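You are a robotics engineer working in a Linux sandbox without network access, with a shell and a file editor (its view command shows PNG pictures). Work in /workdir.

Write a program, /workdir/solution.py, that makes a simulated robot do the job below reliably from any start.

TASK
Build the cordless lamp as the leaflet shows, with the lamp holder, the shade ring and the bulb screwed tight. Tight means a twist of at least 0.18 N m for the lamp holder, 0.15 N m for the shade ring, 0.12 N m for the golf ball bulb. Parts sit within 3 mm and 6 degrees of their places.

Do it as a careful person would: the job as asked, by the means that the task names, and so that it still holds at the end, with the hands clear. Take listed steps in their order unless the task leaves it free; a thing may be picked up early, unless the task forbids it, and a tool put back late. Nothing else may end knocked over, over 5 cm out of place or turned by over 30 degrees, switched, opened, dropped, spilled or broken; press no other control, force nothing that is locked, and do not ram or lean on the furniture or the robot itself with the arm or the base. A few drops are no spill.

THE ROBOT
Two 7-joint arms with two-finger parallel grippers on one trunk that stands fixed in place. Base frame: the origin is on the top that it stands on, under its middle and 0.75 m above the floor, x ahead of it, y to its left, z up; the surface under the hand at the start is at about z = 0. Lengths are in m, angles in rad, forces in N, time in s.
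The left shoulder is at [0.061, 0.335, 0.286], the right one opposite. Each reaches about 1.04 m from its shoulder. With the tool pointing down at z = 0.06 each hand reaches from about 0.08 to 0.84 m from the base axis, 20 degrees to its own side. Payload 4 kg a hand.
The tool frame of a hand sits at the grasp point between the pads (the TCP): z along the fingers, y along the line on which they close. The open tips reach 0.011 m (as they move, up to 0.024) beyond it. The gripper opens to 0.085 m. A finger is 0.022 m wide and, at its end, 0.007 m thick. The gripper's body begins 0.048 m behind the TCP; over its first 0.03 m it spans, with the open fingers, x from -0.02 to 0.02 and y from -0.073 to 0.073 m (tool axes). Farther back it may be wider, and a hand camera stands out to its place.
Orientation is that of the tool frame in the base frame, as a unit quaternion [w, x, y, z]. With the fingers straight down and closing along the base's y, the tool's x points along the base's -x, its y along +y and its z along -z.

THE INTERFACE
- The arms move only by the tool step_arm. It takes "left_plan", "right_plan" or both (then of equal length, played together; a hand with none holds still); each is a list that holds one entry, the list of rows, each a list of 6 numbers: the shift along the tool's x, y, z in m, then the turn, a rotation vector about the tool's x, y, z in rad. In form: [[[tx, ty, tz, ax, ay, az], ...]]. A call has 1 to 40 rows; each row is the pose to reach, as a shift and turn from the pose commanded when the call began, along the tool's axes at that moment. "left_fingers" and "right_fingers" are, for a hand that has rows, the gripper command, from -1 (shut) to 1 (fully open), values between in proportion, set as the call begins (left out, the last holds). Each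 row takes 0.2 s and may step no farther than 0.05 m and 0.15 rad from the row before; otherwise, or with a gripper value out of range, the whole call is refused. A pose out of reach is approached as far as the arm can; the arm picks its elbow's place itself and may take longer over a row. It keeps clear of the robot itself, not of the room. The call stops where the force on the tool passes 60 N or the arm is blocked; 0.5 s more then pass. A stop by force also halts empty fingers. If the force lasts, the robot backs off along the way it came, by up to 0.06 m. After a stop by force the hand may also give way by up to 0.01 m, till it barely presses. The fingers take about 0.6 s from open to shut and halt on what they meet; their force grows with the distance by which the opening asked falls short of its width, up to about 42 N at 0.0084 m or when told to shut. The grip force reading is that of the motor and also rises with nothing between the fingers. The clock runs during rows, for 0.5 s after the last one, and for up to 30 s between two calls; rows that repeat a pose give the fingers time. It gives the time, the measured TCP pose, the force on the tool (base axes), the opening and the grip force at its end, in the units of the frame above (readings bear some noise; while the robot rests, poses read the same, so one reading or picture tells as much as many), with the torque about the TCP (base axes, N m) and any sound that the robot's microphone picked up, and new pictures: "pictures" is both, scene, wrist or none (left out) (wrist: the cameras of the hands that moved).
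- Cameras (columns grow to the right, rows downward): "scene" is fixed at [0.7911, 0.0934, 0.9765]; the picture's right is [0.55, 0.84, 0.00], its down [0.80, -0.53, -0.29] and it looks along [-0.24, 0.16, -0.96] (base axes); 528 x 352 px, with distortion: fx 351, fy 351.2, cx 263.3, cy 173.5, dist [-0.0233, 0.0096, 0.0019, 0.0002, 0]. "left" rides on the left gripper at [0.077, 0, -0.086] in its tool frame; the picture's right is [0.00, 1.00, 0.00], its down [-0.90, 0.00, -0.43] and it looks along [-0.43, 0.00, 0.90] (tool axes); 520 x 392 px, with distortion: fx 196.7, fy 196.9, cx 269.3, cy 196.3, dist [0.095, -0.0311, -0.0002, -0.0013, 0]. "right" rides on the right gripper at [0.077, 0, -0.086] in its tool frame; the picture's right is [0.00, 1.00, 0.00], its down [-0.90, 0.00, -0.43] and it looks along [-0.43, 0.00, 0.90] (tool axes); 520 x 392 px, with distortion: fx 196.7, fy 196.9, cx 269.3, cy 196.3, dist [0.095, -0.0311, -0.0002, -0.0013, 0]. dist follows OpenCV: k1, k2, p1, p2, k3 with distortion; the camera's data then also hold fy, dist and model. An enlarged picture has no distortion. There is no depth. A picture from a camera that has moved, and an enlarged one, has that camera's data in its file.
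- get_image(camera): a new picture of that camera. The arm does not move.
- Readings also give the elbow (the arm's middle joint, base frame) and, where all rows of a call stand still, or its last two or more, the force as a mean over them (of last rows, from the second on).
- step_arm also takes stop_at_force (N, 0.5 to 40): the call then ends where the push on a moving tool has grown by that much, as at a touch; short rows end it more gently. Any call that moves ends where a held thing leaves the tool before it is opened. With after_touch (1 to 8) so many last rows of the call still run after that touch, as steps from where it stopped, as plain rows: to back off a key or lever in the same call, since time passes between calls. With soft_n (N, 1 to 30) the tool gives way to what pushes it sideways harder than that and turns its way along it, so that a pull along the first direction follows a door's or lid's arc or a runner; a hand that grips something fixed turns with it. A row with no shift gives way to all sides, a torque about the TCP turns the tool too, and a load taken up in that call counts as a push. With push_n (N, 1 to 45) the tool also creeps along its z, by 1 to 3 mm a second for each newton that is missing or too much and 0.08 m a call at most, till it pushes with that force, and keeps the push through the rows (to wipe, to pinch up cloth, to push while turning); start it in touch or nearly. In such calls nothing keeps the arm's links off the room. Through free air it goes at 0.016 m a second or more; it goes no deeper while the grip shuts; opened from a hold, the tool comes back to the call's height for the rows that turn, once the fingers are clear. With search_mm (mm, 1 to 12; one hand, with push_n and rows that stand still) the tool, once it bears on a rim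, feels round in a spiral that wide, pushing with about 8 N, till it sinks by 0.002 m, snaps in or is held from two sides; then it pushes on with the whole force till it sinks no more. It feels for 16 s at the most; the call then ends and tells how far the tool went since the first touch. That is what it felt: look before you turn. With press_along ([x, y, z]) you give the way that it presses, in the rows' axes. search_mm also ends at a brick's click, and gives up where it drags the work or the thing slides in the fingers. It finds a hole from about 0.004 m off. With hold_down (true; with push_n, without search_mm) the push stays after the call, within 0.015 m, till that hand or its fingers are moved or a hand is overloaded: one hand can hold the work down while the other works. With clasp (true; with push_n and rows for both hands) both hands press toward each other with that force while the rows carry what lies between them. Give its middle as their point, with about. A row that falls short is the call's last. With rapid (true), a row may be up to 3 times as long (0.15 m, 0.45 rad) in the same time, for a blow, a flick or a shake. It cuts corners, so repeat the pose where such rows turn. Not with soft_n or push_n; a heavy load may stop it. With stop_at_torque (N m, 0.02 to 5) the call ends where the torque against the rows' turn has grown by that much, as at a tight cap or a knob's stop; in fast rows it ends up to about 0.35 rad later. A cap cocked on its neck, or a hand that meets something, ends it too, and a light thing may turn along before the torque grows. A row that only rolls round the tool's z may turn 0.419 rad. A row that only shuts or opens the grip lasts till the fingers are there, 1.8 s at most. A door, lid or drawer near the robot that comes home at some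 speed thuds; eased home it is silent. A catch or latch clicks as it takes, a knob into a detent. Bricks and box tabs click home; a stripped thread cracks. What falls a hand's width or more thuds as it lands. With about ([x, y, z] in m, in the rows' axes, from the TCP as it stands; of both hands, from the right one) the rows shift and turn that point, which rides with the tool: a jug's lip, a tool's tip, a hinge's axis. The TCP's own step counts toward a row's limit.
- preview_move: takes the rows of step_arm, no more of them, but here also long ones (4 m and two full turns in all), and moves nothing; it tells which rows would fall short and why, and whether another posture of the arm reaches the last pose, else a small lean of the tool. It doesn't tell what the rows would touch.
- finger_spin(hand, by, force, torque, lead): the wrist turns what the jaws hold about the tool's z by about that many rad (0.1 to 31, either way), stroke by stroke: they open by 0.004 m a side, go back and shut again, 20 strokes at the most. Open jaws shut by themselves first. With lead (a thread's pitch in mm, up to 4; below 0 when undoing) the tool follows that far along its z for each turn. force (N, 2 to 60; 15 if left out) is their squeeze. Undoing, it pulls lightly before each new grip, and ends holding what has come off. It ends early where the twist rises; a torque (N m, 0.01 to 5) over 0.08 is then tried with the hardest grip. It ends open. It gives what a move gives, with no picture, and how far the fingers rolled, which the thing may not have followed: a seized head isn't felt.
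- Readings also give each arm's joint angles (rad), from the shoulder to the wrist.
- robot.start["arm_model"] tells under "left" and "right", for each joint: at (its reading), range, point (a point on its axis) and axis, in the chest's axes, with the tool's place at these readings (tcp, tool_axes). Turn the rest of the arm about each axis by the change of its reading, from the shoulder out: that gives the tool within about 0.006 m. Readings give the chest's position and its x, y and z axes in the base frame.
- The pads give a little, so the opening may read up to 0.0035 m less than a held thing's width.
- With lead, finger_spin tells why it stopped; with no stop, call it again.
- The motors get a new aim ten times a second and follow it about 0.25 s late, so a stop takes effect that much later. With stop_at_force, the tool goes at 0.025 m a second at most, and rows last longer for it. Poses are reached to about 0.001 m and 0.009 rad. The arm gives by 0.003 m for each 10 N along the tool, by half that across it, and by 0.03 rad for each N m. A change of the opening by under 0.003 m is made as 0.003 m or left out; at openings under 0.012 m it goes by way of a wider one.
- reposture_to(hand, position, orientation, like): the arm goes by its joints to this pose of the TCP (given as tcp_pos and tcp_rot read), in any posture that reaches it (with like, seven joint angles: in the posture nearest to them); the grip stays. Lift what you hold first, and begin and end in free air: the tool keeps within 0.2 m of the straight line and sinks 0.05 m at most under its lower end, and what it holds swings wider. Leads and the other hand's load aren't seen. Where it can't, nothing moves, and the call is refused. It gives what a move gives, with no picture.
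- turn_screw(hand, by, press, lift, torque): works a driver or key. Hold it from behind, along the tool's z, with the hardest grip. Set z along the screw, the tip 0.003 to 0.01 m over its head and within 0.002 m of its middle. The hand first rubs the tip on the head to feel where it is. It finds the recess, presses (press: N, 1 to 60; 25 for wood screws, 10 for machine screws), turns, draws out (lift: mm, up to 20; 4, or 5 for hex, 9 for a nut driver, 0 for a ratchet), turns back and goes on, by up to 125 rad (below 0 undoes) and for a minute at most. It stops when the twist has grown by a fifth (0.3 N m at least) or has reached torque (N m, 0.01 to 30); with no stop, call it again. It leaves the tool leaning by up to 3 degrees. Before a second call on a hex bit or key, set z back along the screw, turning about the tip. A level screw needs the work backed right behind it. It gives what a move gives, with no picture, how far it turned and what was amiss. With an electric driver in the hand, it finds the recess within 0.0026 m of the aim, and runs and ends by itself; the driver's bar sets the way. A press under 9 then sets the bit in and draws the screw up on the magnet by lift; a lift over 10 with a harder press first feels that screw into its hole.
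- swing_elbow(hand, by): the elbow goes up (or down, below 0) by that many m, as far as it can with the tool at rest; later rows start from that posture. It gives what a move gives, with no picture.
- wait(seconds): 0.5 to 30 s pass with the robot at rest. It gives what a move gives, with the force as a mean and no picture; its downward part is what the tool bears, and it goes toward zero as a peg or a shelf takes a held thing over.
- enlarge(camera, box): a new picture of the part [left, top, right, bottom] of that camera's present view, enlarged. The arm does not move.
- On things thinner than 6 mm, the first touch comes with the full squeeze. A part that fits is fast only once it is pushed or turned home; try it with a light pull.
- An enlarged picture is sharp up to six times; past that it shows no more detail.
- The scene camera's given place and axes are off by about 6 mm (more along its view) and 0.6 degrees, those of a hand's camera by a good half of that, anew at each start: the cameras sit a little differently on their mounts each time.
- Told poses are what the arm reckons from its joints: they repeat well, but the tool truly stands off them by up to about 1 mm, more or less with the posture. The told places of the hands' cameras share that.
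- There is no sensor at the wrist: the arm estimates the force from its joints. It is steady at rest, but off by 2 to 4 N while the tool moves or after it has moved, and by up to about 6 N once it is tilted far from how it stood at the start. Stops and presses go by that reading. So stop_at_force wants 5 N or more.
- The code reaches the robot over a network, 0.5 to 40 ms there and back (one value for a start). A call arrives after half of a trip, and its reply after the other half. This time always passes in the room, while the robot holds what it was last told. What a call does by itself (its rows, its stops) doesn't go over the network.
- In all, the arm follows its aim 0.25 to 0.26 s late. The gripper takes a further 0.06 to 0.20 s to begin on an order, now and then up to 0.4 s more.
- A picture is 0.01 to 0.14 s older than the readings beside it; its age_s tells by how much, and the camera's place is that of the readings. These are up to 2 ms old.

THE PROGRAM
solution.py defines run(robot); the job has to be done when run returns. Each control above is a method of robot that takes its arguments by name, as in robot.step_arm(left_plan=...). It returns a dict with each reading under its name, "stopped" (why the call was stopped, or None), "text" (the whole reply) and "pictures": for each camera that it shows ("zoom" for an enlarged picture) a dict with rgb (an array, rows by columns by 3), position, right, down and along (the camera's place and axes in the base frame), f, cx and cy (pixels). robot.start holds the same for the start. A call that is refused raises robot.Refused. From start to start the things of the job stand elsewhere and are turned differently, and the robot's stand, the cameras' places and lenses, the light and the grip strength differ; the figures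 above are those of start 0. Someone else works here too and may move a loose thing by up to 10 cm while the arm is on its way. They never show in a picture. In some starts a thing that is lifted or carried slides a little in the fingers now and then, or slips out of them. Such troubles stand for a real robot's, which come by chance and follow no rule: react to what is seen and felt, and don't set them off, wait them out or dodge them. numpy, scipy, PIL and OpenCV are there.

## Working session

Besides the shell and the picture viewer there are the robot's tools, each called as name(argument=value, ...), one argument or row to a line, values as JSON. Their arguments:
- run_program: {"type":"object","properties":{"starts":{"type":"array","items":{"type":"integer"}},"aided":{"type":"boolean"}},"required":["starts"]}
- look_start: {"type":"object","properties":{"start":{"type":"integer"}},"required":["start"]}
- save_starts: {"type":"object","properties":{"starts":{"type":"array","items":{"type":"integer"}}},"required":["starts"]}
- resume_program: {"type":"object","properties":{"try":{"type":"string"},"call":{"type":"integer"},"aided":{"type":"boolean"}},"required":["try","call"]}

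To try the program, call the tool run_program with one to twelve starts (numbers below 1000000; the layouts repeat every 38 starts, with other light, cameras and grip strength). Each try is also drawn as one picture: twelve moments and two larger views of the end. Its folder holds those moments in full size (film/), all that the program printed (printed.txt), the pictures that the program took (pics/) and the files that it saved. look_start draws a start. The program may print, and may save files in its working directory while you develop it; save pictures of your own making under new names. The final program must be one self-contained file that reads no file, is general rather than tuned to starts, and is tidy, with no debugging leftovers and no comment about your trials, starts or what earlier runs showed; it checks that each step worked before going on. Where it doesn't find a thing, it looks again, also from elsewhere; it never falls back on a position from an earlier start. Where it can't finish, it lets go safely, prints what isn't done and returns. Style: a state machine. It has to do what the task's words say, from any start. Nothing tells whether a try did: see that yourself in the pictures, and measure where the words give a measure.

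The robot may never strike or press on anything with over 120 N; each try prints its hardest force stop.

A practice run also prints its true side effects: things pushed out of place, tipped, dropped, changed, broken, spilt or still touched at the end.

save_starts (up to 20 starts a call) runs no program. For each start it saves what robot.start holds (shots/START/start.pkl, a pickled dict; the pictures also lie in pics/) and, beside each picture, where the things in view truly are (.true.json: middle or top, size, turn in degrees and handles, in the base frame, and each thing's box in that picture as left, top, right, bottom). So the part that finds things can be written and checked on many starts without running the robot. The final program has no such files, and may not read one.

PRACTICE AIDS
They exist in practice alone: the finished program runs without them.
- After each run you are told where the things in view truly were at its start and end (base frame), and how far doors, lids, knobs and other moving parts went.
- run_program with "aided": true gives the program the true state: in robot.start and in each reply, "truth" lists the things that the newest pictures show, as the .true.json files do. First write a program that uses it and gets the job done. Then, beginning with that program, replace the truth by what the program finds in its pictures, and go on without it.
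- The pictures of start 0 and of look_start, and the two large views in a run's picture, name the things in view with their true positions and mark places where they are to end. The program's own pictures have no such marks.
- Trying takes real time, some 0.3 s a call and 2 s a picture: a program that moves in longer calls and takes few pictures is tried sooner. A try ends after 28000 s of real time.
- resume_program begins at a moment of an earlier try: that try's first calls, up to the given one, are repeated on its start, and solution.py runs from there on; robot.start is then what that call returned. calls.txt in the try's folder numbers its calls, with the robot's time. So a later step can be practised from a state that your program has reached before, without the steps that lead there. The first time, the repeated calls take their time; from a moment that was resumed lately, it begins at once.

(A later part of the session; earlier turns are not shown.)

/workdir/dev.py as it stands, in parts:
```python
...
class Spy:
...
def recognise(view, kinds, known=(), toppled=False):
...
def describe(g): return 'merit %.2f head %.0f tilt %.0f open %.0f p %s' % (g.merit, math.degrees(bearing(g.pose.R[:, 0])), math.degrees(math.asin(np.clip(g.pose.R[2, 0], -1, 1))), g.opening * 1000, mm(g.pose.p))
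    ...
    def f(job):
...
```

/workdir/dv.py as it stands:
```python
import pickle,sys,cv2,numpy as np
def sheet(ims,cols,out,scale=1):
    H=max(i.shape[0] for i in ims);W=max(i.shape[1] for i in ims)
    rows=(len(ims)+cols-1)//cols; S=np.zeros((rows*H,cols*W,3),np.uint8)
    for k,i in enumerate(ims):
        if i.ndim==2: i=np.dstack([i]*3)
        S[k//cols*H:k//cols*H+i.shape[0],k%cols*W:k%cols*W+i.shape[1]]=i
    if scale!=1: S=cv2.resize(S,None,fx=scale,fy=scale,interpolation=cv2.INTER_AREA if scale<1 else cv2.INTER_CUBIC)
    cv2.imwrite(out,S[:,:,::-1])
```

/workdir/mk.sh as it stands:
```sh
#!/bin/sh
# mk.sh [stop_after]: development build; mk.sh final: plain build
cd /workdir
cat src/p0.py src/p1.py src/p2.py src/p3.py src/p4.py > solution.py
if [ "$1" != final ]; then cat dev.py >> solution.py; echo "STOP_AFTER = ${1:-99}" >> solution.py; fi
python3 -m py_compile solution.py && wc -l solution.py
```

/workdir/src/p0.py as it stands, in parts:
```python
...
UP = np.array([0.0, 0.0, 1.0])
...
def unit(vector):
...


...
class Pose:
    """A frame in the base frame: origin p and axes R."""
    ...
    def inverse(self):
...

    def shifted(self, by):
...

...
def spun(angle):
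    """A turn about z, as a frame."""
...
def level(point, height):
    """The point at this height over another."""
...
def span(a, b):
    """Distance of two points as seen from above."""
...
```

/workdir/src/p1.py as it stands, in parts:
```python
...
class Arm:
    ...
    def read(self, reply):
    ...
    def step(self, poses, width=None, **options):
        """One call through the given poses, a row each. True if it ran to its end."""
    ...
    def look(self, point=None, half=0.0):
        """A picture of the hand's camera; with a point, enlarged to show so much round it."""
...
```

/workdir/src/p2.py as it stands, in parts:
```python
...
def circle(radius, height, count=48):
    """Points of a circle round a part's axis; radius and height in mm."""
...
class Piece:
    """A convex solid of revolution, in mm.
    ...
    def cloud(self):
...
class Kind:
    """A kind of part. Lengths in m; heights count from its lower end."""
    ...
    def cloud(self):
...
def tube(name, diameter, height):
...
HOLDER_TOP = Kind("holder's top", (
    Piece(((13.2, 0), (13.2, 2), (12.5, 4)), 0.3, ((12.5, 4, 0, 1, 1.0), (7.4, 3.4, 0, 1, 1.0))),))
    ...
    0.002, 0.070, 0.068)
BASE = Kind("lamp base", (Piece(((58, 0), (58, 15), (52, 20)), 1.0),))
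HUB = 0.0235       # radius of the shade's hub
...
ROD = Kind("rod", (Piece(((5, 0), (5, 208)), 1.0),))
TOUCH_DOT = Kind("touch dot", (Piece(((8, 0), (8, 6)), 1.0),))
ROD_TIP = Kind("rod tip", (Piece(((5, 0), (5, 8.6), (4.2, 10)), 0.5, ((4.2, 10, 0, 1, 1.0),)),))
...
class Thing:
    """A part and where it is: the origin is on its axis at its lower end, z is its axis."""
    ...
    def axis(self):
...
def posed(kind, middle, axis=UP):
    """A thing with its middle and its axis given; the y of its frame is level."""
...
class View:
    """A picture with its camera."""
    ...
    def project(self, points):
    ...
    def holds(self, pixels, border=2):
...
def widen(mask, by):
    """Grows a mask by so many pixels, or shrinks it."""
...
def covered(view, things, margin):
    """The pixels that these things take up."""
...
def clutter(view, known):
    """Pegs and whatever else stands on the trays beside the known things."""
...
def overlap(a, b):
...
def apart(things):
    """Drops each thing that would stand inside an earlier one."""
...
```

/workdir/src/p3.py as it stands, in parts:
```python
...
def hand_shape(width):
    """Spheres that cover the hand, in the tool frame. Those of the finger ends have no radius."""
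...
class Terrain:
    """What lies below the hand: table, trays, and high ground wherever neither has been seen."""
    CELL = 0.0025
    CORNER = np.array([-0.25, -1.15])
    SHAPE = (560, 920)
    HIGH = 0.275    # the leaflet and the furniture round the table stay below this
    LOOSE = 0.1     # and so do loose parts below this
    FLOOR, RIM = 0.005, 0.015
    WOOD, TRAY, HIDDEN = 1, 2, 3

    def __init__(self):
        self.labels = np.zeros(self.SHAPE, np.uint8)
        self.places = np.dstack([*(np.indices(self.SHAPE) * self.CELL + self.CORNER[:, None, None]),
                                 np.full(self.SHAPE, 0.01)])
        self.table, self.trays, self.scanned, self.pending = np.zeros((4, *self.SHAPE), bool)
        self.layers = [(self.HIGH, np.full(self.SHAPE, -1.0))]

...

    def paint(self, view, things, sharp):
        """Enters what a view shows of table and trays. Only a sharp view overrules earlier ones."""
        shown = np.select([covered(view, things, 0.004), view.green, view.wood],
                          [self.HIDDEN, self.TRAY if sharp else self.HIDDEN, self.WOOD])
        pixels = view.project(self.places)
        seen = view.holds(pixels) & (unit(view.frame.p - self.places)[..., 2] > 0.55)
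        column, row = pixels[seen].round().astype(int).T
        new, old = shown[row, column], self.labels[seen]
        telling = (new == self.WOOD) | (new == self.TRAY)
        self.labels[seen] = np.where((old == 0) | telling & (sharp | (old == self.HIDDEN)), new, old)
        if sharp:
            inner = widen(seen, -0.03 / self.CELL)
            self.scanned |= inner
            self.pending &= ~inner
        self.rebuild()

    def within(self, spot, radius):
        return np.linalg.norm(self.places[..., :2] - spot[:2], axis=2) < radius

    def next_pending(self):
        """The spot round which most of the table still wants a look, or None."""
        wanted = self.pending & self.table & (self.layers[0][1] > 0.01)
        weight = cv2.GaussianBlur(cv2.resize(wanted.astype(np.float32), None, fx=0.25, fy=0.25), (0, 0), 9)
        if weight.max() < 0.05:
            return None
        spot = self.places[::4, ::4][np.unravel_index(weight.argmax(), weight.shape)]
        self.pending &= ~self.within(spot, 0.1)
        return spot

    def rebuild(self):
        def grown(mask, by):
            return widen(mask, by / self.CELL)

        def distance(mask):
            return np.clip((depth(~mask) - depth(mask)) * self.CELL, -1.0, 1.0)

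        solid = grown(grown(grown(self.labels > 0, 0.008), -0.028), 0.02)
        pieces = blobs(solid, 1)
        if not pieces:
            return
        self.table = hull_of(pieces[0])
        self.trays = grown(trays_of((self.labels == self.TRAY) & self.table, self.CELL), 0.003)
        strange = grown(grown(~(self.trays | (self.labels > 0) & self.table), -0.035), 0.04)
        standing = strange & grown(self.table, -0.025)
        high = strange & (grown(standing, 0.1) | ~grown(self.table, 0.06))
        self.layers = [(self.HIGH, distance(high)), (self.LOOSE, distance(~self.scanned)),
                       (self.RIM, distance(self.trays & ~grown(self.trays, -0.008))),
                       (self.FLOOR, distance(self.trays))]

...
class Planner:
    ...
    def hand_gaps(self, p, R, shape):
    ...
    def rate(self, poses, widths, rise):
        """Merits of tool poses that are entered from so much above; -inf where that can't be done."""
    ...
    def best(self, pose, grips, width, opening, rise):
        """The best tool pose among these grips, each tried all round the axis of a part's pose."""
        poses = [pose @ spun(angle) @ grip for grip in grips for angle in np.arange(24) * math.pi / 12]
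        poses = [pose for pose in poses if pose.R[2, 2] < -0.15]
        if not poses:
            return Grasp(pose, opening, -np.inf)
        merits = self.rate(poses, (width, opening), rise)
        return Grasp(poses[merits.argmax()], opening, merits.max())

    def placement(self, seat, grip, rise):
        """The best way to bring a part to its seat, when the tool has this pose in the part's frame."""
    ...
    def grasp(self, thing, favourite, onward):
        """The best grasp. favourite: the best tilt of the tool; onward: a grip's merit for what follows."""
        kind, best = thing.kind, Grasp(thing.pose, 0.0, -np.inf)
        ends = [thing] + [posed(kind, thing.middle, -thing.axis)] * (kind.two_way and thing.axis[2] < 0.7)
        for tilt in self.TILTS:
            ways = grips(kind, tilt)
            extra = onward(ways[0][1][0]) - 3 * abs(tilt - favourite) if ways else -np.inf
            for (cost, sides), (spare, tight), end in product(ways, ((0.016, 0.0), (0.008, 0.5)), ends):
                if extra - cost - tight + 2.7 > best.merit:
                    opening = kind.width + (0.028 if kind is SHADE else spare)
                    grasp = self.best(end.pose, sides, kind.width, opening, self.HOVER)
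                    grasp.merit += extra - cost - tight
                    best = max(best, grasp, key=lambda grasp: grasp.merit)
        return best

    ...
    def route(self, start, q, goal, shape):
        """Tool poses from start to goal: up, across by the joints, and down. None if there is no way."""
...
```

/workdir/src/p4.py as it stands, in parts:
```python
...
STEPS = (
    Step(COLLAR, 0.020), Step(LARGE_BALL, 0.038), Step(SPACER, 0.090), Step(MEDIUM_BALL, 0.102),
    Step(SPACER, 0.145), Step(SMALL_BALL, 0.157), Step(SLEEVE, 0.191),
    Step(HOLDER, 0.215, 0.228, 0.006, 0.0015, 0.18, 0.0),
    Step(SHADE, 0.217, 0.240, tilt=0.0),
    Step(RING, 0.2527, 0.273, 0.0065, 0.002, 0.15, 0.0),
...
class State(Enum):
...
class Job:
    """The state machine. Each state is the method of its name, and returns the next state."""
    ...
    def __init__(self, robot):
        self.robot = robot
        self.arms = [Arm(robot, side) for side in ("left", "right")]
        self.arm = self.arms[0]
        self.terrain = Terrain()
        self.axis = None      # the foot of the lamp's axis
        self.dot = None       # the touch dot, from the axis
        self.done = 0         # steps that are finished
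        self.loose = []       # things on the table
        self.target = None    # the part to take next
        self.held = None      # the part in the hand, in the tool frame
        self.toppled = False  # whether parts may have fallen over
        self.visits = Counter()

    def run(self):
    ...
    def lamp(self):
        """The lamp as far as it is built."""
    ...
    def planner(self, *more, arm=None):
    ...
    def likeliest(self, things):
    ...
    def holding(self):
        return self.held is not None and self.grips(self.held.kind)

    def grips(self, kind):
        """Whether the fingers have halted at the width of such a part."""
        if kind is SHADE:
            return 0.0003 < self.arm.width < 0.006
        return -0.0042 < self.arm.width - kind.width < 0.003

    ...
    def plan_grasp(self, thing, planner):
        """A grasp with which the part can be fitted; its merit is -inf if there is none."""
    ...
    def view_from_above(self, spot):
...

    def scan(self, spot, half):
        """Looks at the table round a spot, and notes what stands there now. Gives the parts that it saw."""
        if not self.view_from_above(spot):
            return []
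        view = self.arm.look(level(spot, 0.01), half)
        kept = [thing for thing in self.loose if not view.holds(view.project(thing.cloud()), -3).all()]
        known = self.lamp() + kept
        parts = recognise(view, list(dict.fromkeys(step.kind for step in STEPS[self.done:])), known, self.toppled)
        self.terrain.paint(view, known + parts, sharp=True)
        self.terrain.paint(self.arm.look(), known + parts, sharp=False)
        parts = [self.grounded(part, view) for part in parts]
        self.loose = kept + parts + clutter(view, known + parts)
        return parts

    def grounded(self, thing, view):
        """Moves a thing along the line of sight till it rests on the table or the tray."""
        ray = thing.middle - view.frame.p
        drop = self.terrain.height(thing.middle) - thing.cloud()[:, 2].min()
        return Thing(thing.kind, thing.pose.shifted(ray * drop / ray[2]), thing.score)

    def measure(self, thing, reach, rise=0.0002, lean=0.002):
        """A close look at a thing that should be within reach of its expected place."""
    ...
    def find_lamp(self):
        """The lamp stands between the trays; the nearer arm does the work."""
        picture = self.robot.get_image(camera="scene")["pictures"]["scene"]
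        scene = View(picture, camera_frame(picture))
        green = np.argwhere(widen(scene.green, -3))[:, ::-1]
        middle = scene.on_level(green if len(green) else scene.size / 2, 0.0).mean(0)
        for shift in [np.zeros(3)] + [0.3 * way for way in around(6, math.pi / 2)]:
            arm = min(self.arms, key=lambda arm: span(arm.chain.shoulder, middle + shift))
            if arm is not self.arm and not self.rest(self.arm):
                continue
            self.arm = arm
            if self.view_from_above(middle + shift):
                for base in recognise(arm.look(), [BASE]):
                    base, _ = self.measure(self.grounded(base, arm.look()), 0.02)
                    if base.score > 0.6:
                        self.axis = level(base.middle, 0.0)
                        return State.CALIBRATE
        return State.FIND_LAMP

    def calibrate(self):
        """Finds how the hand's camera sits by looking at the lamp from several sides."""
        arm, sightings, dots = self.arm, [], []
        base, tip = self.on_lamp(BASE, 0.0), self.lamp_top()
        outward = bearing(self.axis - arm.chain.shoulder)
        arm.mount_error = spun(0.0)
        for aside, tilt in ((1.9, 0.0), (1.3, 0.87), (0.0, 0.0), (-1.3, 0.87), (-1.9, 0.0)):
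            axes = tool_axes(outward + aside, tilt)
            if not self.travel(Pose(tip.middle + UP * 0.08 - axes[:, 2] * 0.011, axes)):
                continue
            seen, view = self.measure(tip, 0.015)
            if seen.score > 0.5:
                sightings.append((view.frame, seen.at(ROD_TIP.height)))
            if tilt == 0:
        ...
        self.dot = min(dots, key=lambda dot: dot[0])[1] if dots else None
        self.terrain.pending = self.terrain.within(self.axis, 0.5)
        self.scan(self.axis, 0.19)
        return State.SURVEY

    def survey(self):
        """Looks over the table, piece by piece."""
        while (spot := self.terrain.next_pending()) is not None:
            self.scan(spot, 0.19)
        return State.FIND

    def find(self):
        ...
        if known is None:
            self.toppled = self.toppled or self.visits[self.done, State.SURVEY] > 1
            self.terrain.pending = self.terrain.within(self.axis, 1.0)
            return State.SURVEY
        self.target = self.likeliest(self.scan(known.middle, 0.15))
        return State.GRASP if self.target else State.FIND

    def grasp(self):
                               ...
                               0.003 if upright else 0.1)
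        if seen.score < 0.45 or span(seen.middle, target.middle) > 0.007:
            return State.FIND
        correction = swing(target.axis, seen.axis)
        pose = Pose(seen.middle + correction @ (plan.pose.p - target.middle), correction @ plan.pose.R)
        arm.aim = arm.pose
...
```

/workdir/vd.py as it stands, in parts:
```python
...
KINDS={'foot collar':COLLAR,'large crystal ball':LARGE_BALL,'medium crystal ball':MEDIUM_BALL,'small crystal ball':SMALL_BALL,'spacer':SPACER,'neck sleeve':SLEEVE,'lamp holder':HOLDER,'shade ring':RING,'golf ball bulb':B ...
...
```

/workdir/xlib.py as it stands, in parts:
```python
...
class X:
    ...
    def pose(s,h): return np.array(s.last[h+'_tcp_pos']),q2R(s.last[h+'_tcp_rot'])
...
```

run_program(
  starts=[0],
  aided=true,
)

```text
start 0: the program ran to its end; ended at 320 s after 93 calls; force stops 0; side effects: none; picture: runs/018_start0/film.png
truly, at the start (base frame, m): lamp base middle [0.379, 0.162, 0.114], turned -77.0 degrees; foot collar middle [0.606, 0.118, 0.014], turned 122.0 degrees; large crystal ball middle [0.521, -0.123, 0.031], turned -3.0 degrees; spacer middle [0.654, -0.013, 0.011], turned -53.0 degrees; medium crystal ball middle [0.559, -0.038, 0.027], turned 119.0 degrees; spacer middle [0.442, 0.021, 0.011], turned 122.0 degrees; small crystal ball middle [0.497, 0.049, 0.022], turned -94.0 degrees; neck sleeve middle [0.711, 0.014, 0.017], turned -153.0 degrees; drum shade middle [0.287, 0.378, 0.05], turned 122.0 degrees; lamp holder middle [0.462, 0.393, 0.034], turned 122.0 degrees; shade ring middle [0.371, 0.466, 0.013], turned -161.0 degrees; golf ball bulb middle [0.313, 0.494, 0.022], turned -59.0 degrees; cordless lamp leaflet middle [0.196, 0.035, 0.133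], turned 121.0 degrees; lamp stem tray middle [0.561, 0.001, 0.008], turned 122.0 degrees; lamp shade tray middle [0.334, 0.408, 0.012], turned 122.0 degrees
truly, at the end (base frame, m): lamp base middle [0.379, 0.162, 0.114], turned -77.0 degrees; foot collar middle [0.606, 0.118, 0.014], turned 122.0 degrees; large crystal ball middle [0.521, -0.123, 0.031], turned -3.0 degrees; spacer middle [0.654, -0.013, 0.011], turned -53.0 degrees; medium crystal ball middle [0.559, -0.038, 0.027], turned 119.0 degrees; spacer middle [0.442, 0.021, 0.011], turned 122.0 degrees; small crystal ball middle [0.497, 0.049, 0.022], turned -94.0 degrees; neck sleeve middle [0.711, 0.014, 0.017], turned -153.0 degrees; drum shade middle [0.287, 0.378, 0.05], turned 122.0 degrees; lamp holder middle [0.462, 0.393, 0.034], turned 122.0 degrees; shade ring middle [0.371, 0.466, 0.013], turned -161.0 degrees; golf ball bulb middle [0.313, 0.494, 0.022], turned -59.0 degrees; storm peg middle [0.463, -0.71, 0.243], turned -157.0 degrees; peg tray middle [0.511, -0.786, 0.237], turned -148.0 degrees; parcel label middle [0.464, -0.711, 0.125], turned -148.0 degrees; teal shorts middle [0.065, 0.56, 0.036], its own corners (two of the hem, then the upper outer ends) [[0.053, 0.499, 0.006], [0.14, 0.569, 0.006], [0.166, 0.557, 0.03], [0.071, 0.46, 0.01]], the middle of its top edge [0.144, 0.594, 0.05], 19% lying open
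Not done: foot collar, large ball, spacer, medium ball, spacer, small ball, neck sleeve, lamp holder, shade, shade ring, bulb
done 0 sim 319.8 real 398 again {'0:FIND': 10, '0:GRASP': 9}
```

```bash
cd /workdir && grep -v '     step\|     swing' runs/018_start0/log.txt | cut -c1-200 | head -70; grep swing runs/018_start0/log.txt | head -3
```

```text
[   0.0 r    0 c0] STATE park foot collar 0
[  16.4 r   10 c3] STATE find_lamp foot collar 0
[  22.2 r   15 c7]   saw lamp base 0.64 at [380.7 164.1  13.3] err [   1.7    2.1 -100.7] tilt 0.1/0
[  22.2 r   16 c9]   fit lamp base 0.78 moved [-1.6 -1.1 -0. ] at [378.4 163.   10.1] err [  -0.6    1.  -103.9] tilt 0.1/0
[  22.2 r   16 c9] STATE calibrate foot collar 0
[  28.3 r   20 c11]   fit rod tip 0.79 moved [-0.2 -1.1  0. ] at [378.2 161.9 223. ] err [ -0.8  -0.1 109. ] tilt 0.0/0
[  28.3 r   20 c12]   fit lamp base 0.62 moved [-1.5 -0.9  0. ] at [376.9 162.1  10. ] err [  -2.1    0.1 -104. ] tilt 0.0/0
[  32.3 r   23 c14]   fit rod tip 0.72 moved [-0.4 -1.  -0. ] at [378. 162. 223.] err [ -1.   0. 109.] tilt 0.0/0
[  37.6 r   27 c16]   fit rod tip 0.74 moved [ 0.2  1.3 -0. ] at [378.5 164.3 223. ] err [ -0.5   2.3 109. ] tilt 0.0/0
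[  37.6 r   28 c17]   fit lamp base 0.73 moved [0.3 0.  0.1] at [378.6 163.   10.1] err [  -0.4    1.  -103.9] tilt 0.0/0
[  43.0 r   32 c19]   fit rod tip 0.67 moved [ 2.   0.8 -0. ] at [380.4 163.8 223. ] err [  1.4   1.8 109. ] tilt 0.0/0
[  46.9 r   35 c21]   fit rod tip 0.72 moved [ 2.3 -0.1  0. ] at [380.7 162.9 223. ] err [  1.7   0.9 109. ] tilt 0.0/0
[  46.9 r   35 c22]   fit lamp base 0.72 moved [ 2.1 -1.9  0. ] at [380.5 161.2  10. ] err [   1.5   -0.8 -104. ] tilt 0.0/0
[  46.9 r   35 c22]   mount 8 [ 0.3 -1.3  0.9] [-1.2  3.   2.4] axis [379.1 162.5   0. ] miss 1.5
[  53.3 r   50 c25]   saw spacer 0.82 at [442.7  20.5   9.4] err [ 0.7 -0.5 -1.6] tilt 0.2/0
[  53.3 r   57 c26] STATE survey foot collar 0
[  68.7 r   78 c29]   saw lamp holder 0.93 at [461.3 392.7  32.4] err [-0.7 -0.3 -1.6] tilt 0.4/0
[  68.7 r   78 c29]   saw bulb 0.78 at [313.3 494.7  20.7] err [ 0.3  0.7 -1.3] tilt 94.1/90
[  68.7 r   78 c29]   saw shade 0.72 at [286.8 378.4  49.4] err [-0.2  0.4 -0.6] tilt 0.4/0
[  68.7 r   78 c29]   saw shade ring 0.69 at [371.1 466.8  10.8] err [ 0.1  0.8 -2.2] tilt 0.3/0
[  91.8 r  102 c33]   saw small ball 0.96 at [496.2  48.9  19.5] err [-0.8 -0.1 -2.5] tilt 0.0/0
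[  91.8 r  102 c33]   saw medium ball 0.96 at [559.2 -38.9  24. ] err [ 0.2 -0.9 -3. ] tilt 0.9/0
[  91.8 r  102 c33]   saw spacer 0.95 at [441.7  20.8   9.3] err [-0.3 -0.2 -1.7] tilt 0.2/0
[  91.8 r  102 c33]   saw foot collar 0.84 at [606.2 117.6  12.2] err [ 0.2 -0.4 -1.8] tilt 0.2/0
[  91.8 r  102 c33]   saw spacer 0.8 at [654.1 -13.6   9.4] err [ 0.1 -0.6 -1.6] tilt 0.1/0
[ 107.0 r  126 c37]   saw large ball 0.96 at [ 521.5 -123.1   28.8] err [ 0.5 -0.1 -2.2] tilt 0.6/0
[ 107.0 r  126 c37]   saw small ball 0.96 at [497.2  50.   19.6] err [ 0.2  1.  -2.4] tilt 0.3/0
[ 107.0 r  126 c37]   saw medium ball 0.95 at [560.4 -37.1  23.5] err [ 1.4  0.9 -3.5] tilt 0.2/0
[ 107.0 r  126 c37]   saw spacer 0.89 at [442.8  21.6   9.2] err [ 0.8  0.6 -1.8] tilt 0.2/0
[ 143.3 r  170 c46]   saw medium ball 0.92 at [559.  -37.7  24.1] err [-0.   0.3 -2.9] tilt 0.4/0
[ 143.3 r  170 c46]   saw large ball 0.92 at [ 520.3 -123.6   29.7] err [-0.7 -0.6 -1.3] tilt 1.0/0
[ 143.3 r  170 c46]   saw spacer 0.91 at [654.2 -12.8   9.1] err [ 0.2  0.2 -1.9] tilt 0.1/0
[ 143.3 r  170 c46]   saw neck sleeve 0.8 at [712.6  14.   15.1] err [ 1.6  0.  -1.9] tilt 0.3/0
[ 143.3 r  170 c46]   saw foot collar 0.7 at [606.2 118.4  12.3] err [ 0.2  0.4 -1.7] tilt 0.3/0
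[ 185.8 r  211 c56] STATE find foot collar 0
[ 194.2 r  226 c59]   saw small ball 0.96 at [495.9  48.9  19.7] err [-1.1 -0.1 -2.3] tilt 0.2/0
[ 194.2 r  226 c59]   saw spacer 0.95 at [441.3  20.8   9.3] err [-0.7 -0.2 -1.7] tilt 0.3/0
[ 194.2 r  226 c59]   saw medium ball 0.86 at [558.9 -38.7  24.6] err [-0.1 -0.7 -2.4] tilt 0.9/0
[ 194.2 r  226 c59]   saw foot collar 0.85 at [606.  117.6  12.5] err [-0.  -0.4 -1.5] tilt 0.4/0
[ 194.2 r  226 c59]   saw spacer 0.78 at [653.6 -13.7   9.3] err [-0.4 -0.7 -1.7] tilt 0.0/0
[ 194.2 r  233 c60] STATE grasp foot collar 0
[ 194.2 r  233 c60]   grasp merit -inf head -147 tilt -0 open 0 p [606.  117.6   5.1]
[ 194.2 r  234 c60]   grasp merit -inf head -147 tilt -0 open 0 p [606.  117.6   5.1]
[ 194.2 r  234 c60] STATE find foot collar 0
[ 208.5 r  245 c63]   saw small ball 0.97 at [495.7  48.7  19.9] err [-1.3 -0.3 -2.1] tilt 0.5/0
[ 208.5 r  245 c63]   saw spacer 0.95 at [441.1  20.6   9.3] err [-0.9 -0.4 -1.7] tilt 0.4/0
[ 208.5 r  245 c63]   saw foot collar 0.86 at [605.9 117.5  12.6] err [-0.1 -0.5 -1.4] tilt 0.3/0
[ 208.5 r  245 c63]   saw medium ball 0.85 at [558.8 -38.9  24.7] err [-0.2 -0.9 -2.3] tilt 1.0/0
[ 208.5 r  245 c63]   saw spacer 0.79 at [653.6 -13.8   9.5] err [-0.4 -0.8 -1.5] tilt 0.2/0
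[ 208.5 r  250 c64] STATE grasp foot collar 0
[ 208.5 r  251 c64]   grasp merit -inf head -175 tilt -0 open 0 p [605.9 117.5   5.1]
[ 208.5 r  252 c64]   grasp merit -inf head -175 tilt -0 open 0 p [605.9 117.5   5.1]
[ 208.5 r  252 c64] STATE find foot collar 0
[ 221.5 r  263 c67]   saw small ball 0.97 at [495.8  48.7  19.6] err [-1.2 -0.3 -2.4] tilt 0.5/0
[ 221.5 r  263 c67]   saw spacer 0.95 at [441.2  20.6   9.4] err [-0.8 -0.4 -1.6] tilt 0.4/0
[ 221.5 r  263 c67]   saw medium ball 0.86 at [558.8 -38.9  24.6] err [-0.2 -0.9 -2.4] tilt 1.0/0
[ 221.5 r  263 c67]   saw foot collar 0.86 at [605.9 117.4  12.6] err [-0.1 -0.6 -1.4] tilt 0.4/0
[ 221.5 r  263 c67]   saw spacer 0.8 at [653.6 -13.8   9.5] err [-0.4 -0.8 -1.5] tilt 0.2/0
[ 221.5 r  269 c68] STATE grasp foot collar 0
[ 221.5 r  269 c68]   grasp merit -inf head -140 tilt -0 open 0 p [606.  117.5   5.1]
[ 221.5 r  270 c68]   grasp merit -inf head -140 tilt -0 open 0 p [606.  117.5   5.1]
[ 221.5 r  270 c68] STATE find foot collar 0
[ 234.5 r  281 c71]   saw small ball 0.97 at [495.8  48.7  19.7] err [-1.2 -0.3 -2.3] tilt 0.4/0
[ 234.5 r  281 c71]   saw spacer 0.95 at [441.1  20.6   9.3] err [-0.9 -0.4 -1.7] tilt 0.3/0
[ 234.5 r  281 c71]   saw foot collar 0.87 at [605.9 117.4  12.5] err [-0.1 -0.6 -1.5] tilt 0.4/0
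[ 234.5 r  281 c71]   saw medium ball 0.86 at [558.9 -38.9  24.6] err [-0.1 -0.9 -2.4] tilt 1.0/0
[ 234.5 r  281 c71]   saw spacer 0.82 at [653.7 -13.7   9.5] err [-0.3 -0.7 -1.5] tilt 0.2/0
[ 234.5 r  286 c72] STATE grasp foot collar 0
[ 234.5 r  286 c72]   grasp merit -inf head -157 tilt -0 open 0 p [606.  117.5   5.2]
[ 234.5 r  287 c72]   grasp merit -inf head -157 tilt -0 open 0 p [606.  117.5   5.2]
[ 170.0 r  187 c49]      swing 0 {'by': 0.3} p [-31.5 251.8 380.9] F [-0.8 -0.7  1.4] Mz -0.07 w 85.2 0.0 q [ 2.  -0.6 -0.1  2.  -0.1  1.6  0.3]  left hand out of reach, approached as far as the arm can: row 1
```

```bash
cd /workdir && sed -i 's/self\.grips(/self.feels(/g; s/    def grips(self, kind):/    def feels(self, kind):/' src/p4.py && cat >> vd.py <<'E'
import pickle,sys
BYNAME={k.name:k for k in [*KINDS.values(),ROD_TIP,HOLDER_TOP,ROD,TOUCH_DOT]}
def thing(p):
    if p is None: return None
    k=BYNAME.get(p[0]) or tube('peg',p[4]*2000,24); return Thing(k,Pose(p[1],p[2]),p[3])
def load(run): return pickle.load(open(f'runs/{run}/dev.pkl','rb'))
def restore(D,i):
    class R: pass
    r=R(); r.start=dict(D['start']); r.start['pictures']=pickle.load(open('shots/0/start.pkl','rb'))['pictures']
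    j=Job(r); s=D['snap'][i]
    j.axis,j.dot,j.done=s['axis'],s['dot'],s['done']; j.arm=j.arms[s['side']=='right']; a=j.arm
    a.mount_error=Pose(*s['err']); a.mount=Pose(*s['mount']); a.q=s['q']; a.pose=a.aim=Pose(*s['pose'])
    j.loose=[thing(p) for p in s['loose']]; j.held=thing(s['held'])
    if s['target']: j.target=next((t for t in j.loose if np.allclose(t.pose.p,s['target'][1])),thing(s['target']))
    j.terrain.labels=cv2.imdecode(s['labels'],0); j.terrain.scanned=cv2.imdecode(s['scanned'],0)>0; j.terrain.rebuild()
    return j
def review(r):
    rgb=cv2.imdecode(r['png'],1); return View(dict(rgb=rgb,f=r['f'][0],fy=r['f'][1],cx=r['c'][0],cy=r['c'][1]),Pose(*r['frame']))
def mapim(j,extra=()):
    t=j.terrain
    im=np.array([[0,0,0],[200,150,90],[60,160,80],[120,120,200]],np.uint8)[t.labels]; im[~t.scanned]//=2; im[t.layers[0][1]<0]=(90,0,0); im[t.layers[2][1]<0]=(255,255,0)
    im=cv2.resize(im,None,fx=2,fy=2,interpolation=0)
    for x,y,a,b,top in j.planner().tubes:
        c=(np.array([x,y])-t.CORNER)/t.CELL*2; cv2.circle(im,(int(c[1]),int(c[0])),int(b/t.CELL*2),(255,255,255),1)
    ys,xs=np.nonzero(t.table); return np.ascontiguousarray(im[max(ys.min()*2-60,0):ys.max()*2+60,max(xs.min()*2-60,0):xs.max()*2+60][::-1,::-1])
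def ov(run,out='v/a.png',lo=0,hi=9999,tag='',cols=4,scale=1.0):
    fs=[f for f in sorted(glob.glob(f'runs/{run}/o*{tag}.jpg')) if lo<=int(f.split('/o')[-1][:4])<=hi]
    sheet([cv2.imread(f)[...,::-1] for f in fs],cols,out,scale)
E
cat > t11.py <<'E'
from vd import *
D=load('018_start0'); i=[k for k,s in enumerate(D['snap']) if s['state']=='grasp'][0]
j=restore(D,i); P=j.planner(); t=j.target
for tilt in (0.87,0):
  for cost,sides in grips(t.kind,tilt):
    poses=[t.pose@spun(a)@sides[0] for a in np.arange(24)*math.pi/12]
    p,R=np.array([x.p for x in poses]),np.array([x.R for x in poses])
    for w in (t.kind.width,t.kind.width+.016):
        g=P.hand_gaps(p,R,hand_shape(w)); print(tilt,cost,w,(g.min(1)*1000).round(0),hand_shape(w)[g[0].argmin()]*1000)
from PIL import Image; Image.fromarray(mapim(j)).save('v/a.png')
E
python3 t11.py
```

```text
0.87 0.0 0.04 [-112.  -98.  -69.  -25.   -0.   -0.   -0.   -0.   -0.  -54.   -0.   -0.    0.   -0.   -0.   -0.   -0.   -0.   -0.   -0.   -8.  -57.  -92. -111.] [   0.    0. -310.   52.]
0.87 0.0 0.056 [-112.  -98.  -69.  -25.    5.    5.    4.    7.    3.  -54.   -4.   -2.   -4.   -4.    4.    7.    7.    6.    4.    2.   -8.  -57.  -92. -111.] [   0.    0. -310.   52.]
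0 0.0 0.04 [ 0. -2. -0. -0. -0. -0. -0. -0. -0. -0. -0. -0.  0. -2. -0. -0. -0. -0. -0. -0. -0. -0. -0. -0.] [  0.   -20.    15.98   0.  ]
0 0.0 0.056 [-2. -4.  2.  2.  5.  4.  4.  3.  4.  2. -2. -2. -2. -4.  2.  2.  5.  4.  4.  3.  4.  2. -2. -2.] [-11.    35.    19.68   0.  ]
0 0.36 0.04 [ 0. -0. -0. -0. -0. -0. -0. -0. -0. -0. -0. -0.  0. -0. -0. -0. -0. -0. -0. -0. -0. -0. -0. -0.] [  0.   -20.    15.98   0.  ]
0 0.36 0.056 [-2. -4.  2.  5.  8.  8.  8.  8.  7.  2. -2. -2. -2. -4.  2.  5.  8.  8.  8.  8.  7.  2. -2. -2.] [-11.    35.    19.68   0.  ]
0 0.5999999999999999 0.04 [ 0. -2. -0. -0. -0. -0. -0. -0. -0. -0. -0. -0.  0. -2. -0. -0. -0. -0. -0. -0. -0. -0. -0. -0.] [  0.   -20.    15.98   0.  ]
0 0.5999999999999999 0.056 [-2. -4.  2.  2.  5.  4.  4.  3.  4.  2. -2. -2. -2. -4.  2.  2.  5.  4.  4.  3.  4.  2. -2. -2.] [-11.    35.    19.68   0.  ]
```

View /workdir/v/a.png

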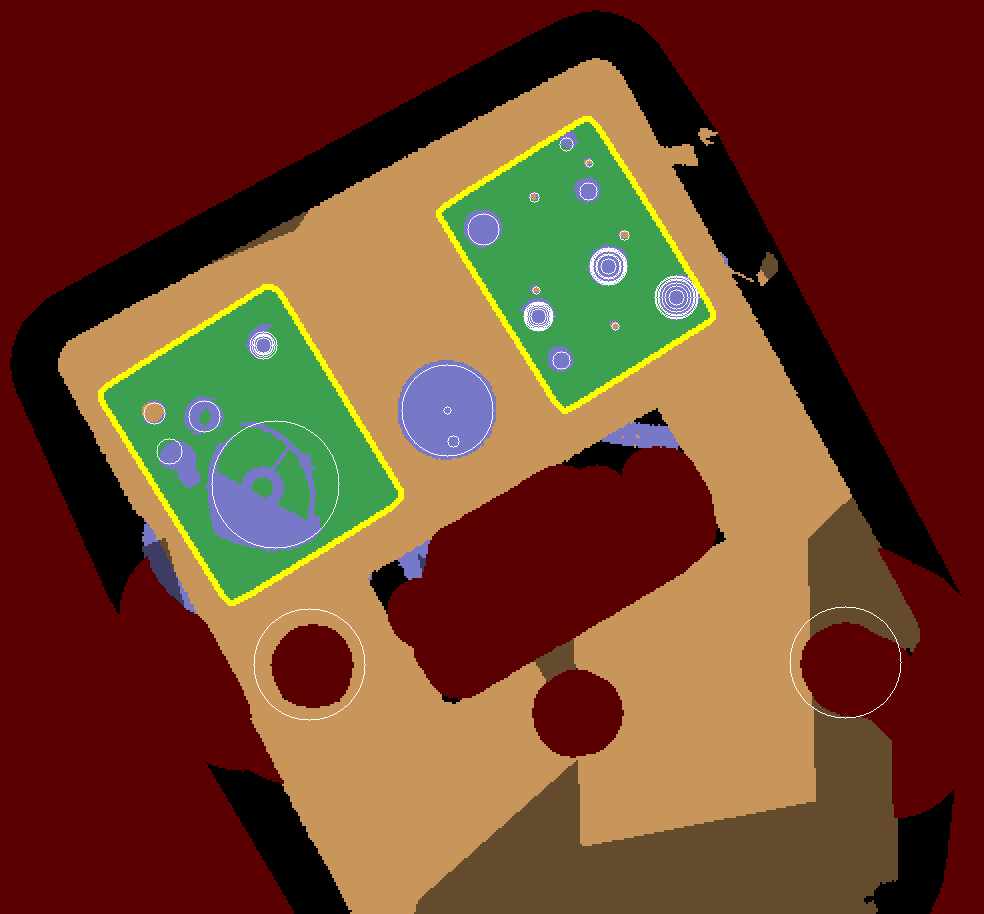

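```bash
cd /workdir && cat > ed.py <<'E'
def sub(path,*pairs):
    s=open(f'/workdir/src/{path}.py').read()
    for a,b in zip(pairs[::2],pairs[1::2]):
        assert s.count(a)==1,(s.count(a),a)
        s=s.replace(a,b)
    open(f'/workdir/src/{path}.py','w').write(s)
def between(path,a,b,new):
    s=open(f'/workdir/src/{path}.py').read()
    i=s.index(a); j=s.index(b,i+1) if b else len(s)
    open(f'/workdir/src/{path}.py','w').write(s[:i]+new+s[j:])
E
python3 - <<'E'
from ed import *
sub('p2','BASE = Kind("lamp base", (Piece(((58, 0), (58, 15), (52, 20)), 1.0),))','BASE = Kind("lamp base", (Piece(((50, 0), (50, 11)), 0.0), Piece(((58, 11), (58, 15), (52, 20)), 1.0)))')
between('p3','    def paint(','    def rebuild(','''    def paint(self, view, things, sharp):
        """Enters what a view shows of table and trays. Only a sharp view overrules earlier ones."""
        shown = np.select([covered(view, things, 0.004), view.green, view.wood],
                          [0, self.TRAY if sharp else self.VAGUE, self.WOOD])
        pixels = view.project(self.places)
        seen = view.holds(pixels) & (unit(view.frame.p - self.places)[..., 2] > 0.55)
        column, row = pixels[seen].round().astype(int).T
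        new, old = shown[row, column], self.labels[seen]
        self.labels[seen] = np.where((old == 0) | (new > 0) & sharp, new, old)
        if sharp:
            inner = widen(seen, -0.03 / self.CELL)
            self.scanned |= inner
            self.pending &= ~inner
            for thing in things:
                self.labels[self.within(thing.middle, thing.kind.radius + 0.005) & (self.labels == 0)] = self.VAGUE
        self.rebuild()

    def within(self, spot, radius):
        return np.hypot(self.places[..., 0] - spot[0], self.places[..., 1] - spot[1]) < radius

    def next_pending(self, thorough):
        """The spot round which most still wants a look: of the trays' surroundings, or of all the table."""
        wanted = self.pending & self.table & (self.layers[0][1] > 0.01)
        if not thorough:
            wanted &= widen(widen(self.labels >= self.TRAY, -0.02 / self.CELL), 0.09 / self.CELL)
        weight = cv2.GaussianBlur(wanted[::4, ::4].astype(np.float32), (0, 0), 9)
        if weight.max() < (0.03 if thorough else 0.07):
            return None
        spot = self.places[::4, ::4][np.unravel_index(weight.argmax(), weight.shape)]
        self.pending &= ~self.within(spot, 0.1)
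        return spot

''')
sub('p3','WOOD, TRAY, HIDDEN = 1, 2, 3','WOOD, TRAY, VAGUE = 1, 2, 3',
 'self.table, self.trays, self.scanned, self.pending = np.zeros((4, *self.SHAPE), bool)','self.table, self.trays, self.scanned = np.zeros((3, *self.SHAPE), bool)\n        self.pending = np.ones(self.SHAPE, bool)',
 'merits = self.rate(poses, (width, opening), rise)','merits = self.rate(poses, (width + 0.006, opening), rise)')
sub('p4','''        self.terrain.pending = self.terrain.within(self.axis, 0.5)
''','',
'''        while (spot := self.terrain.next_pending()) is not None:
            self.scan(spot, 0.19)
''','''        while (spot := self.terrain.next_pending(self.searching)) is not None:
            self.scan(spot, 0.19)
            if self.searching and self.likeliest(self.loose):
                break
''',
'''            self.toppled = self.toppled or self.visits[self.done, State.SURVEY] > 1
            self.terrain.pending = self.terrain.within(self.axis, 1.0)
''','''            if self.terrain.next_pending(True) is None or self.done:
                self.terrain.pending[:] = True
            self.searching = self.toppled = True
''',
'''        self.visits = Counter()
''','''        self.searching = False
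        self.visits = Counter()
''',
'''                for base in recognise(arm.look(), [BASE]):
                    base, _ = self.measure(self.grounded(base, arm.look()), 0.02)
''','''                view = arm.look()
                for base in recognise(view, [BASE]):
                    base, _ = self.measure(self.grounded(base, view), 0.02)
''')
sub('p4','''            if self.terrain.next_pending(True) is None or self.done:
                self.terrain.pending[:] = True
''','''            self.terrain.pending[:] = True
''')
E
cat > t11.py <<'E'
from vd import *
exec(open('dev.py').read().split('def describe')[1].split('\n')[0].join(['def describe','']))
def mm(v): return np.round(np.asarray(v)*1000,1)
D=load('018_start0'); i=[k for k,s in enumerate(D['snap']) if s['state']=='grasp'][0]
j=restore(D,i)
for n,st in enumerate(STEPS):
    j.done=n; t=j.likeliest(j.loose); P=j.planner(); t0=time.time(); g=j.plan_grasp(t,P); t1=time.time()
    print(st.kind.name,describe(g),round(t1-t0,1),end=' ')
    if g.merit>-99:
        pl=j.placement(P,t.pose.inverse@g.pose); print('->',describe(pl),end=' ')
        w=P.route(j.arm.pose,j.arm.q,g.pose.shifted(UP*.055),hand_shape(.085)); print(w and len(w),round(time.time()-t1,1),end='')
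    print(); j.loose=[x for x in j.loose if x is not t]
E
python3 t11.py
```

```text
foot collar merit 3.84 head -87 tilt 50 open 56 p [605.2 127.7  30. ] 0.5 -> merit 1.79 head -135 tilt 50 open 48 p [386.3 169.7  44.8] 19 0.1Traceback (most recent call last):
  File "/workdir/t11.py", line 7, in <module>
    j.done=n; t=j.likeliest(j.loose); P=j.planner(); t0=time.time(); g=j.plan_grasp(t,P); t1=time.time()
                                                                       ~~~~~~~~~~~~^^^^^
  File "<string>", line 1165, in plan_grasp
  File "<string>", line 963, in grasp
TypeError: can't multiply sequence by non-int of type 'numpy.bool'
```

```bash
cd /workdir && python3 - <<'E'
from ed import *
sub('p3','''        ends = [thing] + [posed(kind, thing.middle, -thing.axis)] * (kind.two_way and thing.axis[2] < 0.7)
''','''        ends = [thing]
        if kind.two_way and thing.axis[2] < 0.7:
            ends.append(posed(kind, thing.middle, -thing.axis))
''')
E
python3 t11.py
```

```text
foot collar merit 3.84 head -87 tilt 50 open 56 p [605.2 127.7  30. ] 0.6 -> merit 1.79 head -135 tilt 50 open 48 p [386.3 169.7  44.8] 19 0.1
large ball merit 3.74 head -96 tilt 51 open 72 p [ 521.6 -114.9   37.9] 0.6 -> merit 1.79 head -135 tilt 50 open 64 p [384.9 168.3  70.9] 19 0.1
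spacer merit 3.07 head 100 tilt 40 open 40 p [443.7  11.9  32.3] 1.1 -> merit 1.99 head -120 tilt 40 open 32 p [383.9 170.7 117.2] 26 0.1
medium ball merit 4.13 head -89 tilt 51 open 64 p [558.9 -28.6  34.3] 0.6 -> merit 2.09 head -120 tilt 50 open 56 p [383.8 170.6 131.3] 19 0.1
spacer merit 4.04 head -53 tilt 50 open 40 p [646.6  -4.3  30.7] 0.6 -> merit 2.01 head -120 tilt 50 open 32 p [384.8 172.3 170.7] 20 0.1
small ball merit 3.31 head -131 tilt 40 open 56 p [502.   55.7  35.2] 1.5 -> merit 2.31 head -120 tilt 40 open 48 p [383.4 169.9 187.2] 24 0.1
neck sleeve merit 3.79 head 27 tilt 40 open 35 p [703.7   9.7  32.4] 0.8 -> merit 2.24 head -120 tilt 40 open 27 p [383.9 170.8 218.4] 18 0.1
lamp holder merit 4.43 head 121 tilt 0 open 51 p [461.2 393.   47. ] 2.3 -> merit 2.70 head -165 tilt -0 open 43 p [379.1 162.5 262.9] 28 0.1
shade merit 3.76 head -133 tilt 0 open 30 p [344.7 324.9  90.5] 3.2 -> merit 2.70 head -165 tilt -0 open 10 p [399.6  86.3 301.8] 23 0.1
shade ring merit 4.26 head -109 tilt -0 open 56 p [371.3 466.8  31.4] 0.9 -> merit 2.34 head 45 tilt -0 open 48 p [379.1 162.5 285.5] 22 0.1Traceback (most recent call last):
  File "/workdir/t11.py", line 7, in <module>
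    j.done=n; t=j.likeliest(j.loose); P=j.planner(); t0=time.time(); g=j.plan_grasp(t,P); t1=time.time()
                                                                       ~~~~~~~~~~~~^^^^^
  File "<string>", line 1167, in plan_grasp
  File "<string>", line 962, in grasp
AttributeError: 'NoneType' object has no attribute 'kind'
```

```bash
cd /workdir && python3 -c "
from vd import *
ov('018_start0',lo=20,hi=60,tag='scan',cols=4)"
```

```text
(no output)
```

View /workdir/v/a.png

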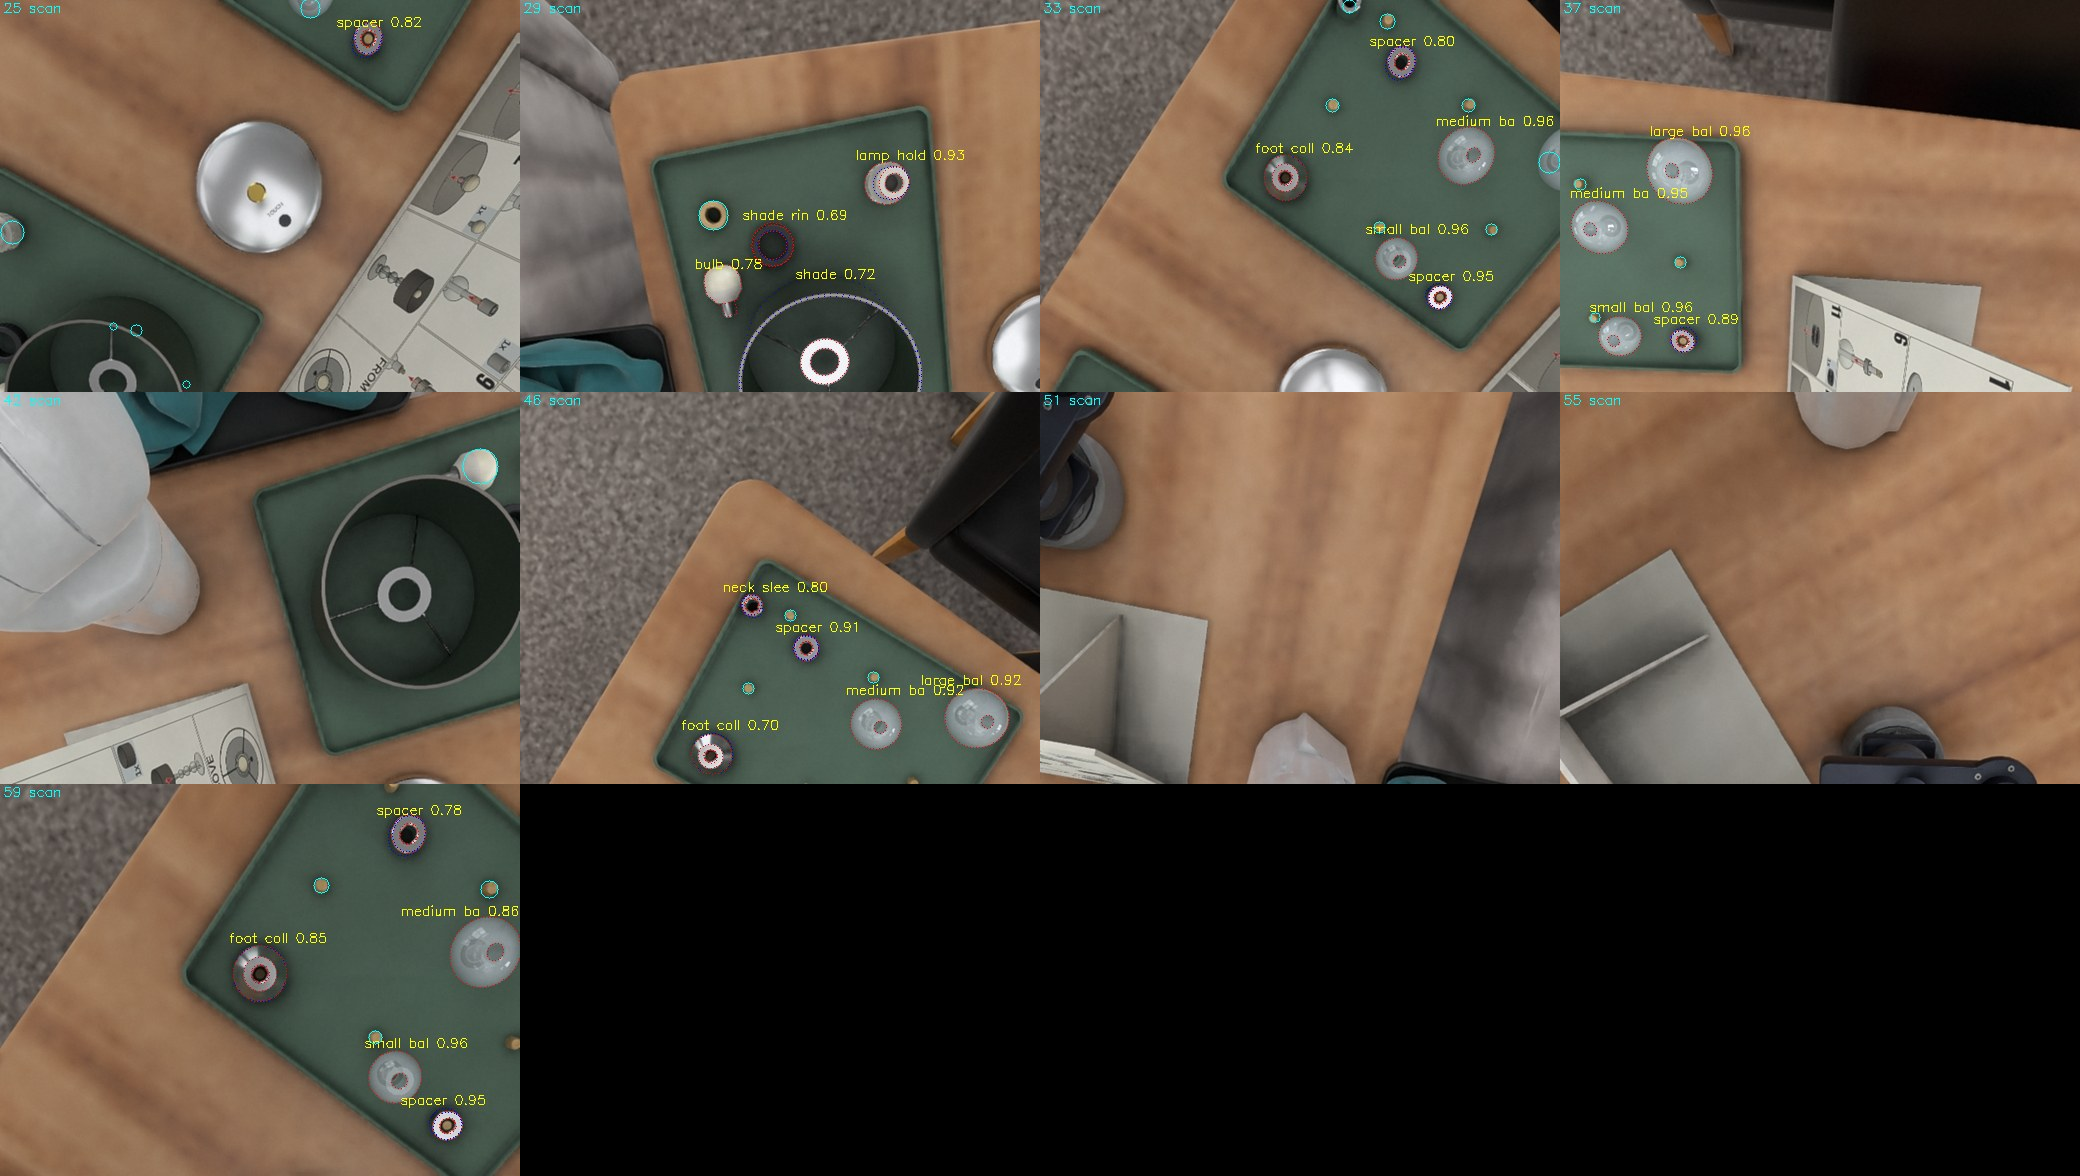

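```bash
cd /workdir && python3 - <<'E'
from ed import *
between('p4','    def scan(','    def grounded(','''    def scan(self, spot, half):
        """Looks at the table round a spot, and notes what stands there now."""
        if not self.view_from_above(spot):
            return
        view = self.arm.look(level(spot, 0.01), half)
        outside = [thing for thing in self.loose if not view.holds(view.project(thing.cloud()), -3).all()]
        known = self.lamp() + outside
        parts = recognise(view, list(dict.fromkeys(step.kind for step in STEPS[self.done:])), known, self.toppled)
        self.terrain.paint(view, known + parts, sharp=True)
        self.terrain.paint(self.arm.look(), known + parts, sharp=False)
        others = clutter(view, known + parts)
        half_hidden = [thing for thing in self.loose if thing.score and any(overlap(thing, other) for other in others)]
        self.loose = apart([self.grounded(part, view) for part in parts] + outside + half_hidden + others)

''')
sub('p4','''        self.target = self.likeliest(self.scan(known.middle, 0.15))
''','''        self.scan(known.middle, 0.15)
        self.target = self.likeliest(thing for thing in self.loose if span(thing.middle, known.middle) < 0.05)
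''',
'''        if seen.score < 0.45 or span(seen.middle, target.middle) > 0.007:
            return State.FIND
''','''        if seen.score < 0.45 or span(seen.middle, target.middle) > 0.007:
            target.score /= 2
            return State.FIND
''')
E
./mk.sh 3
```

```text
1662 solution.py
```

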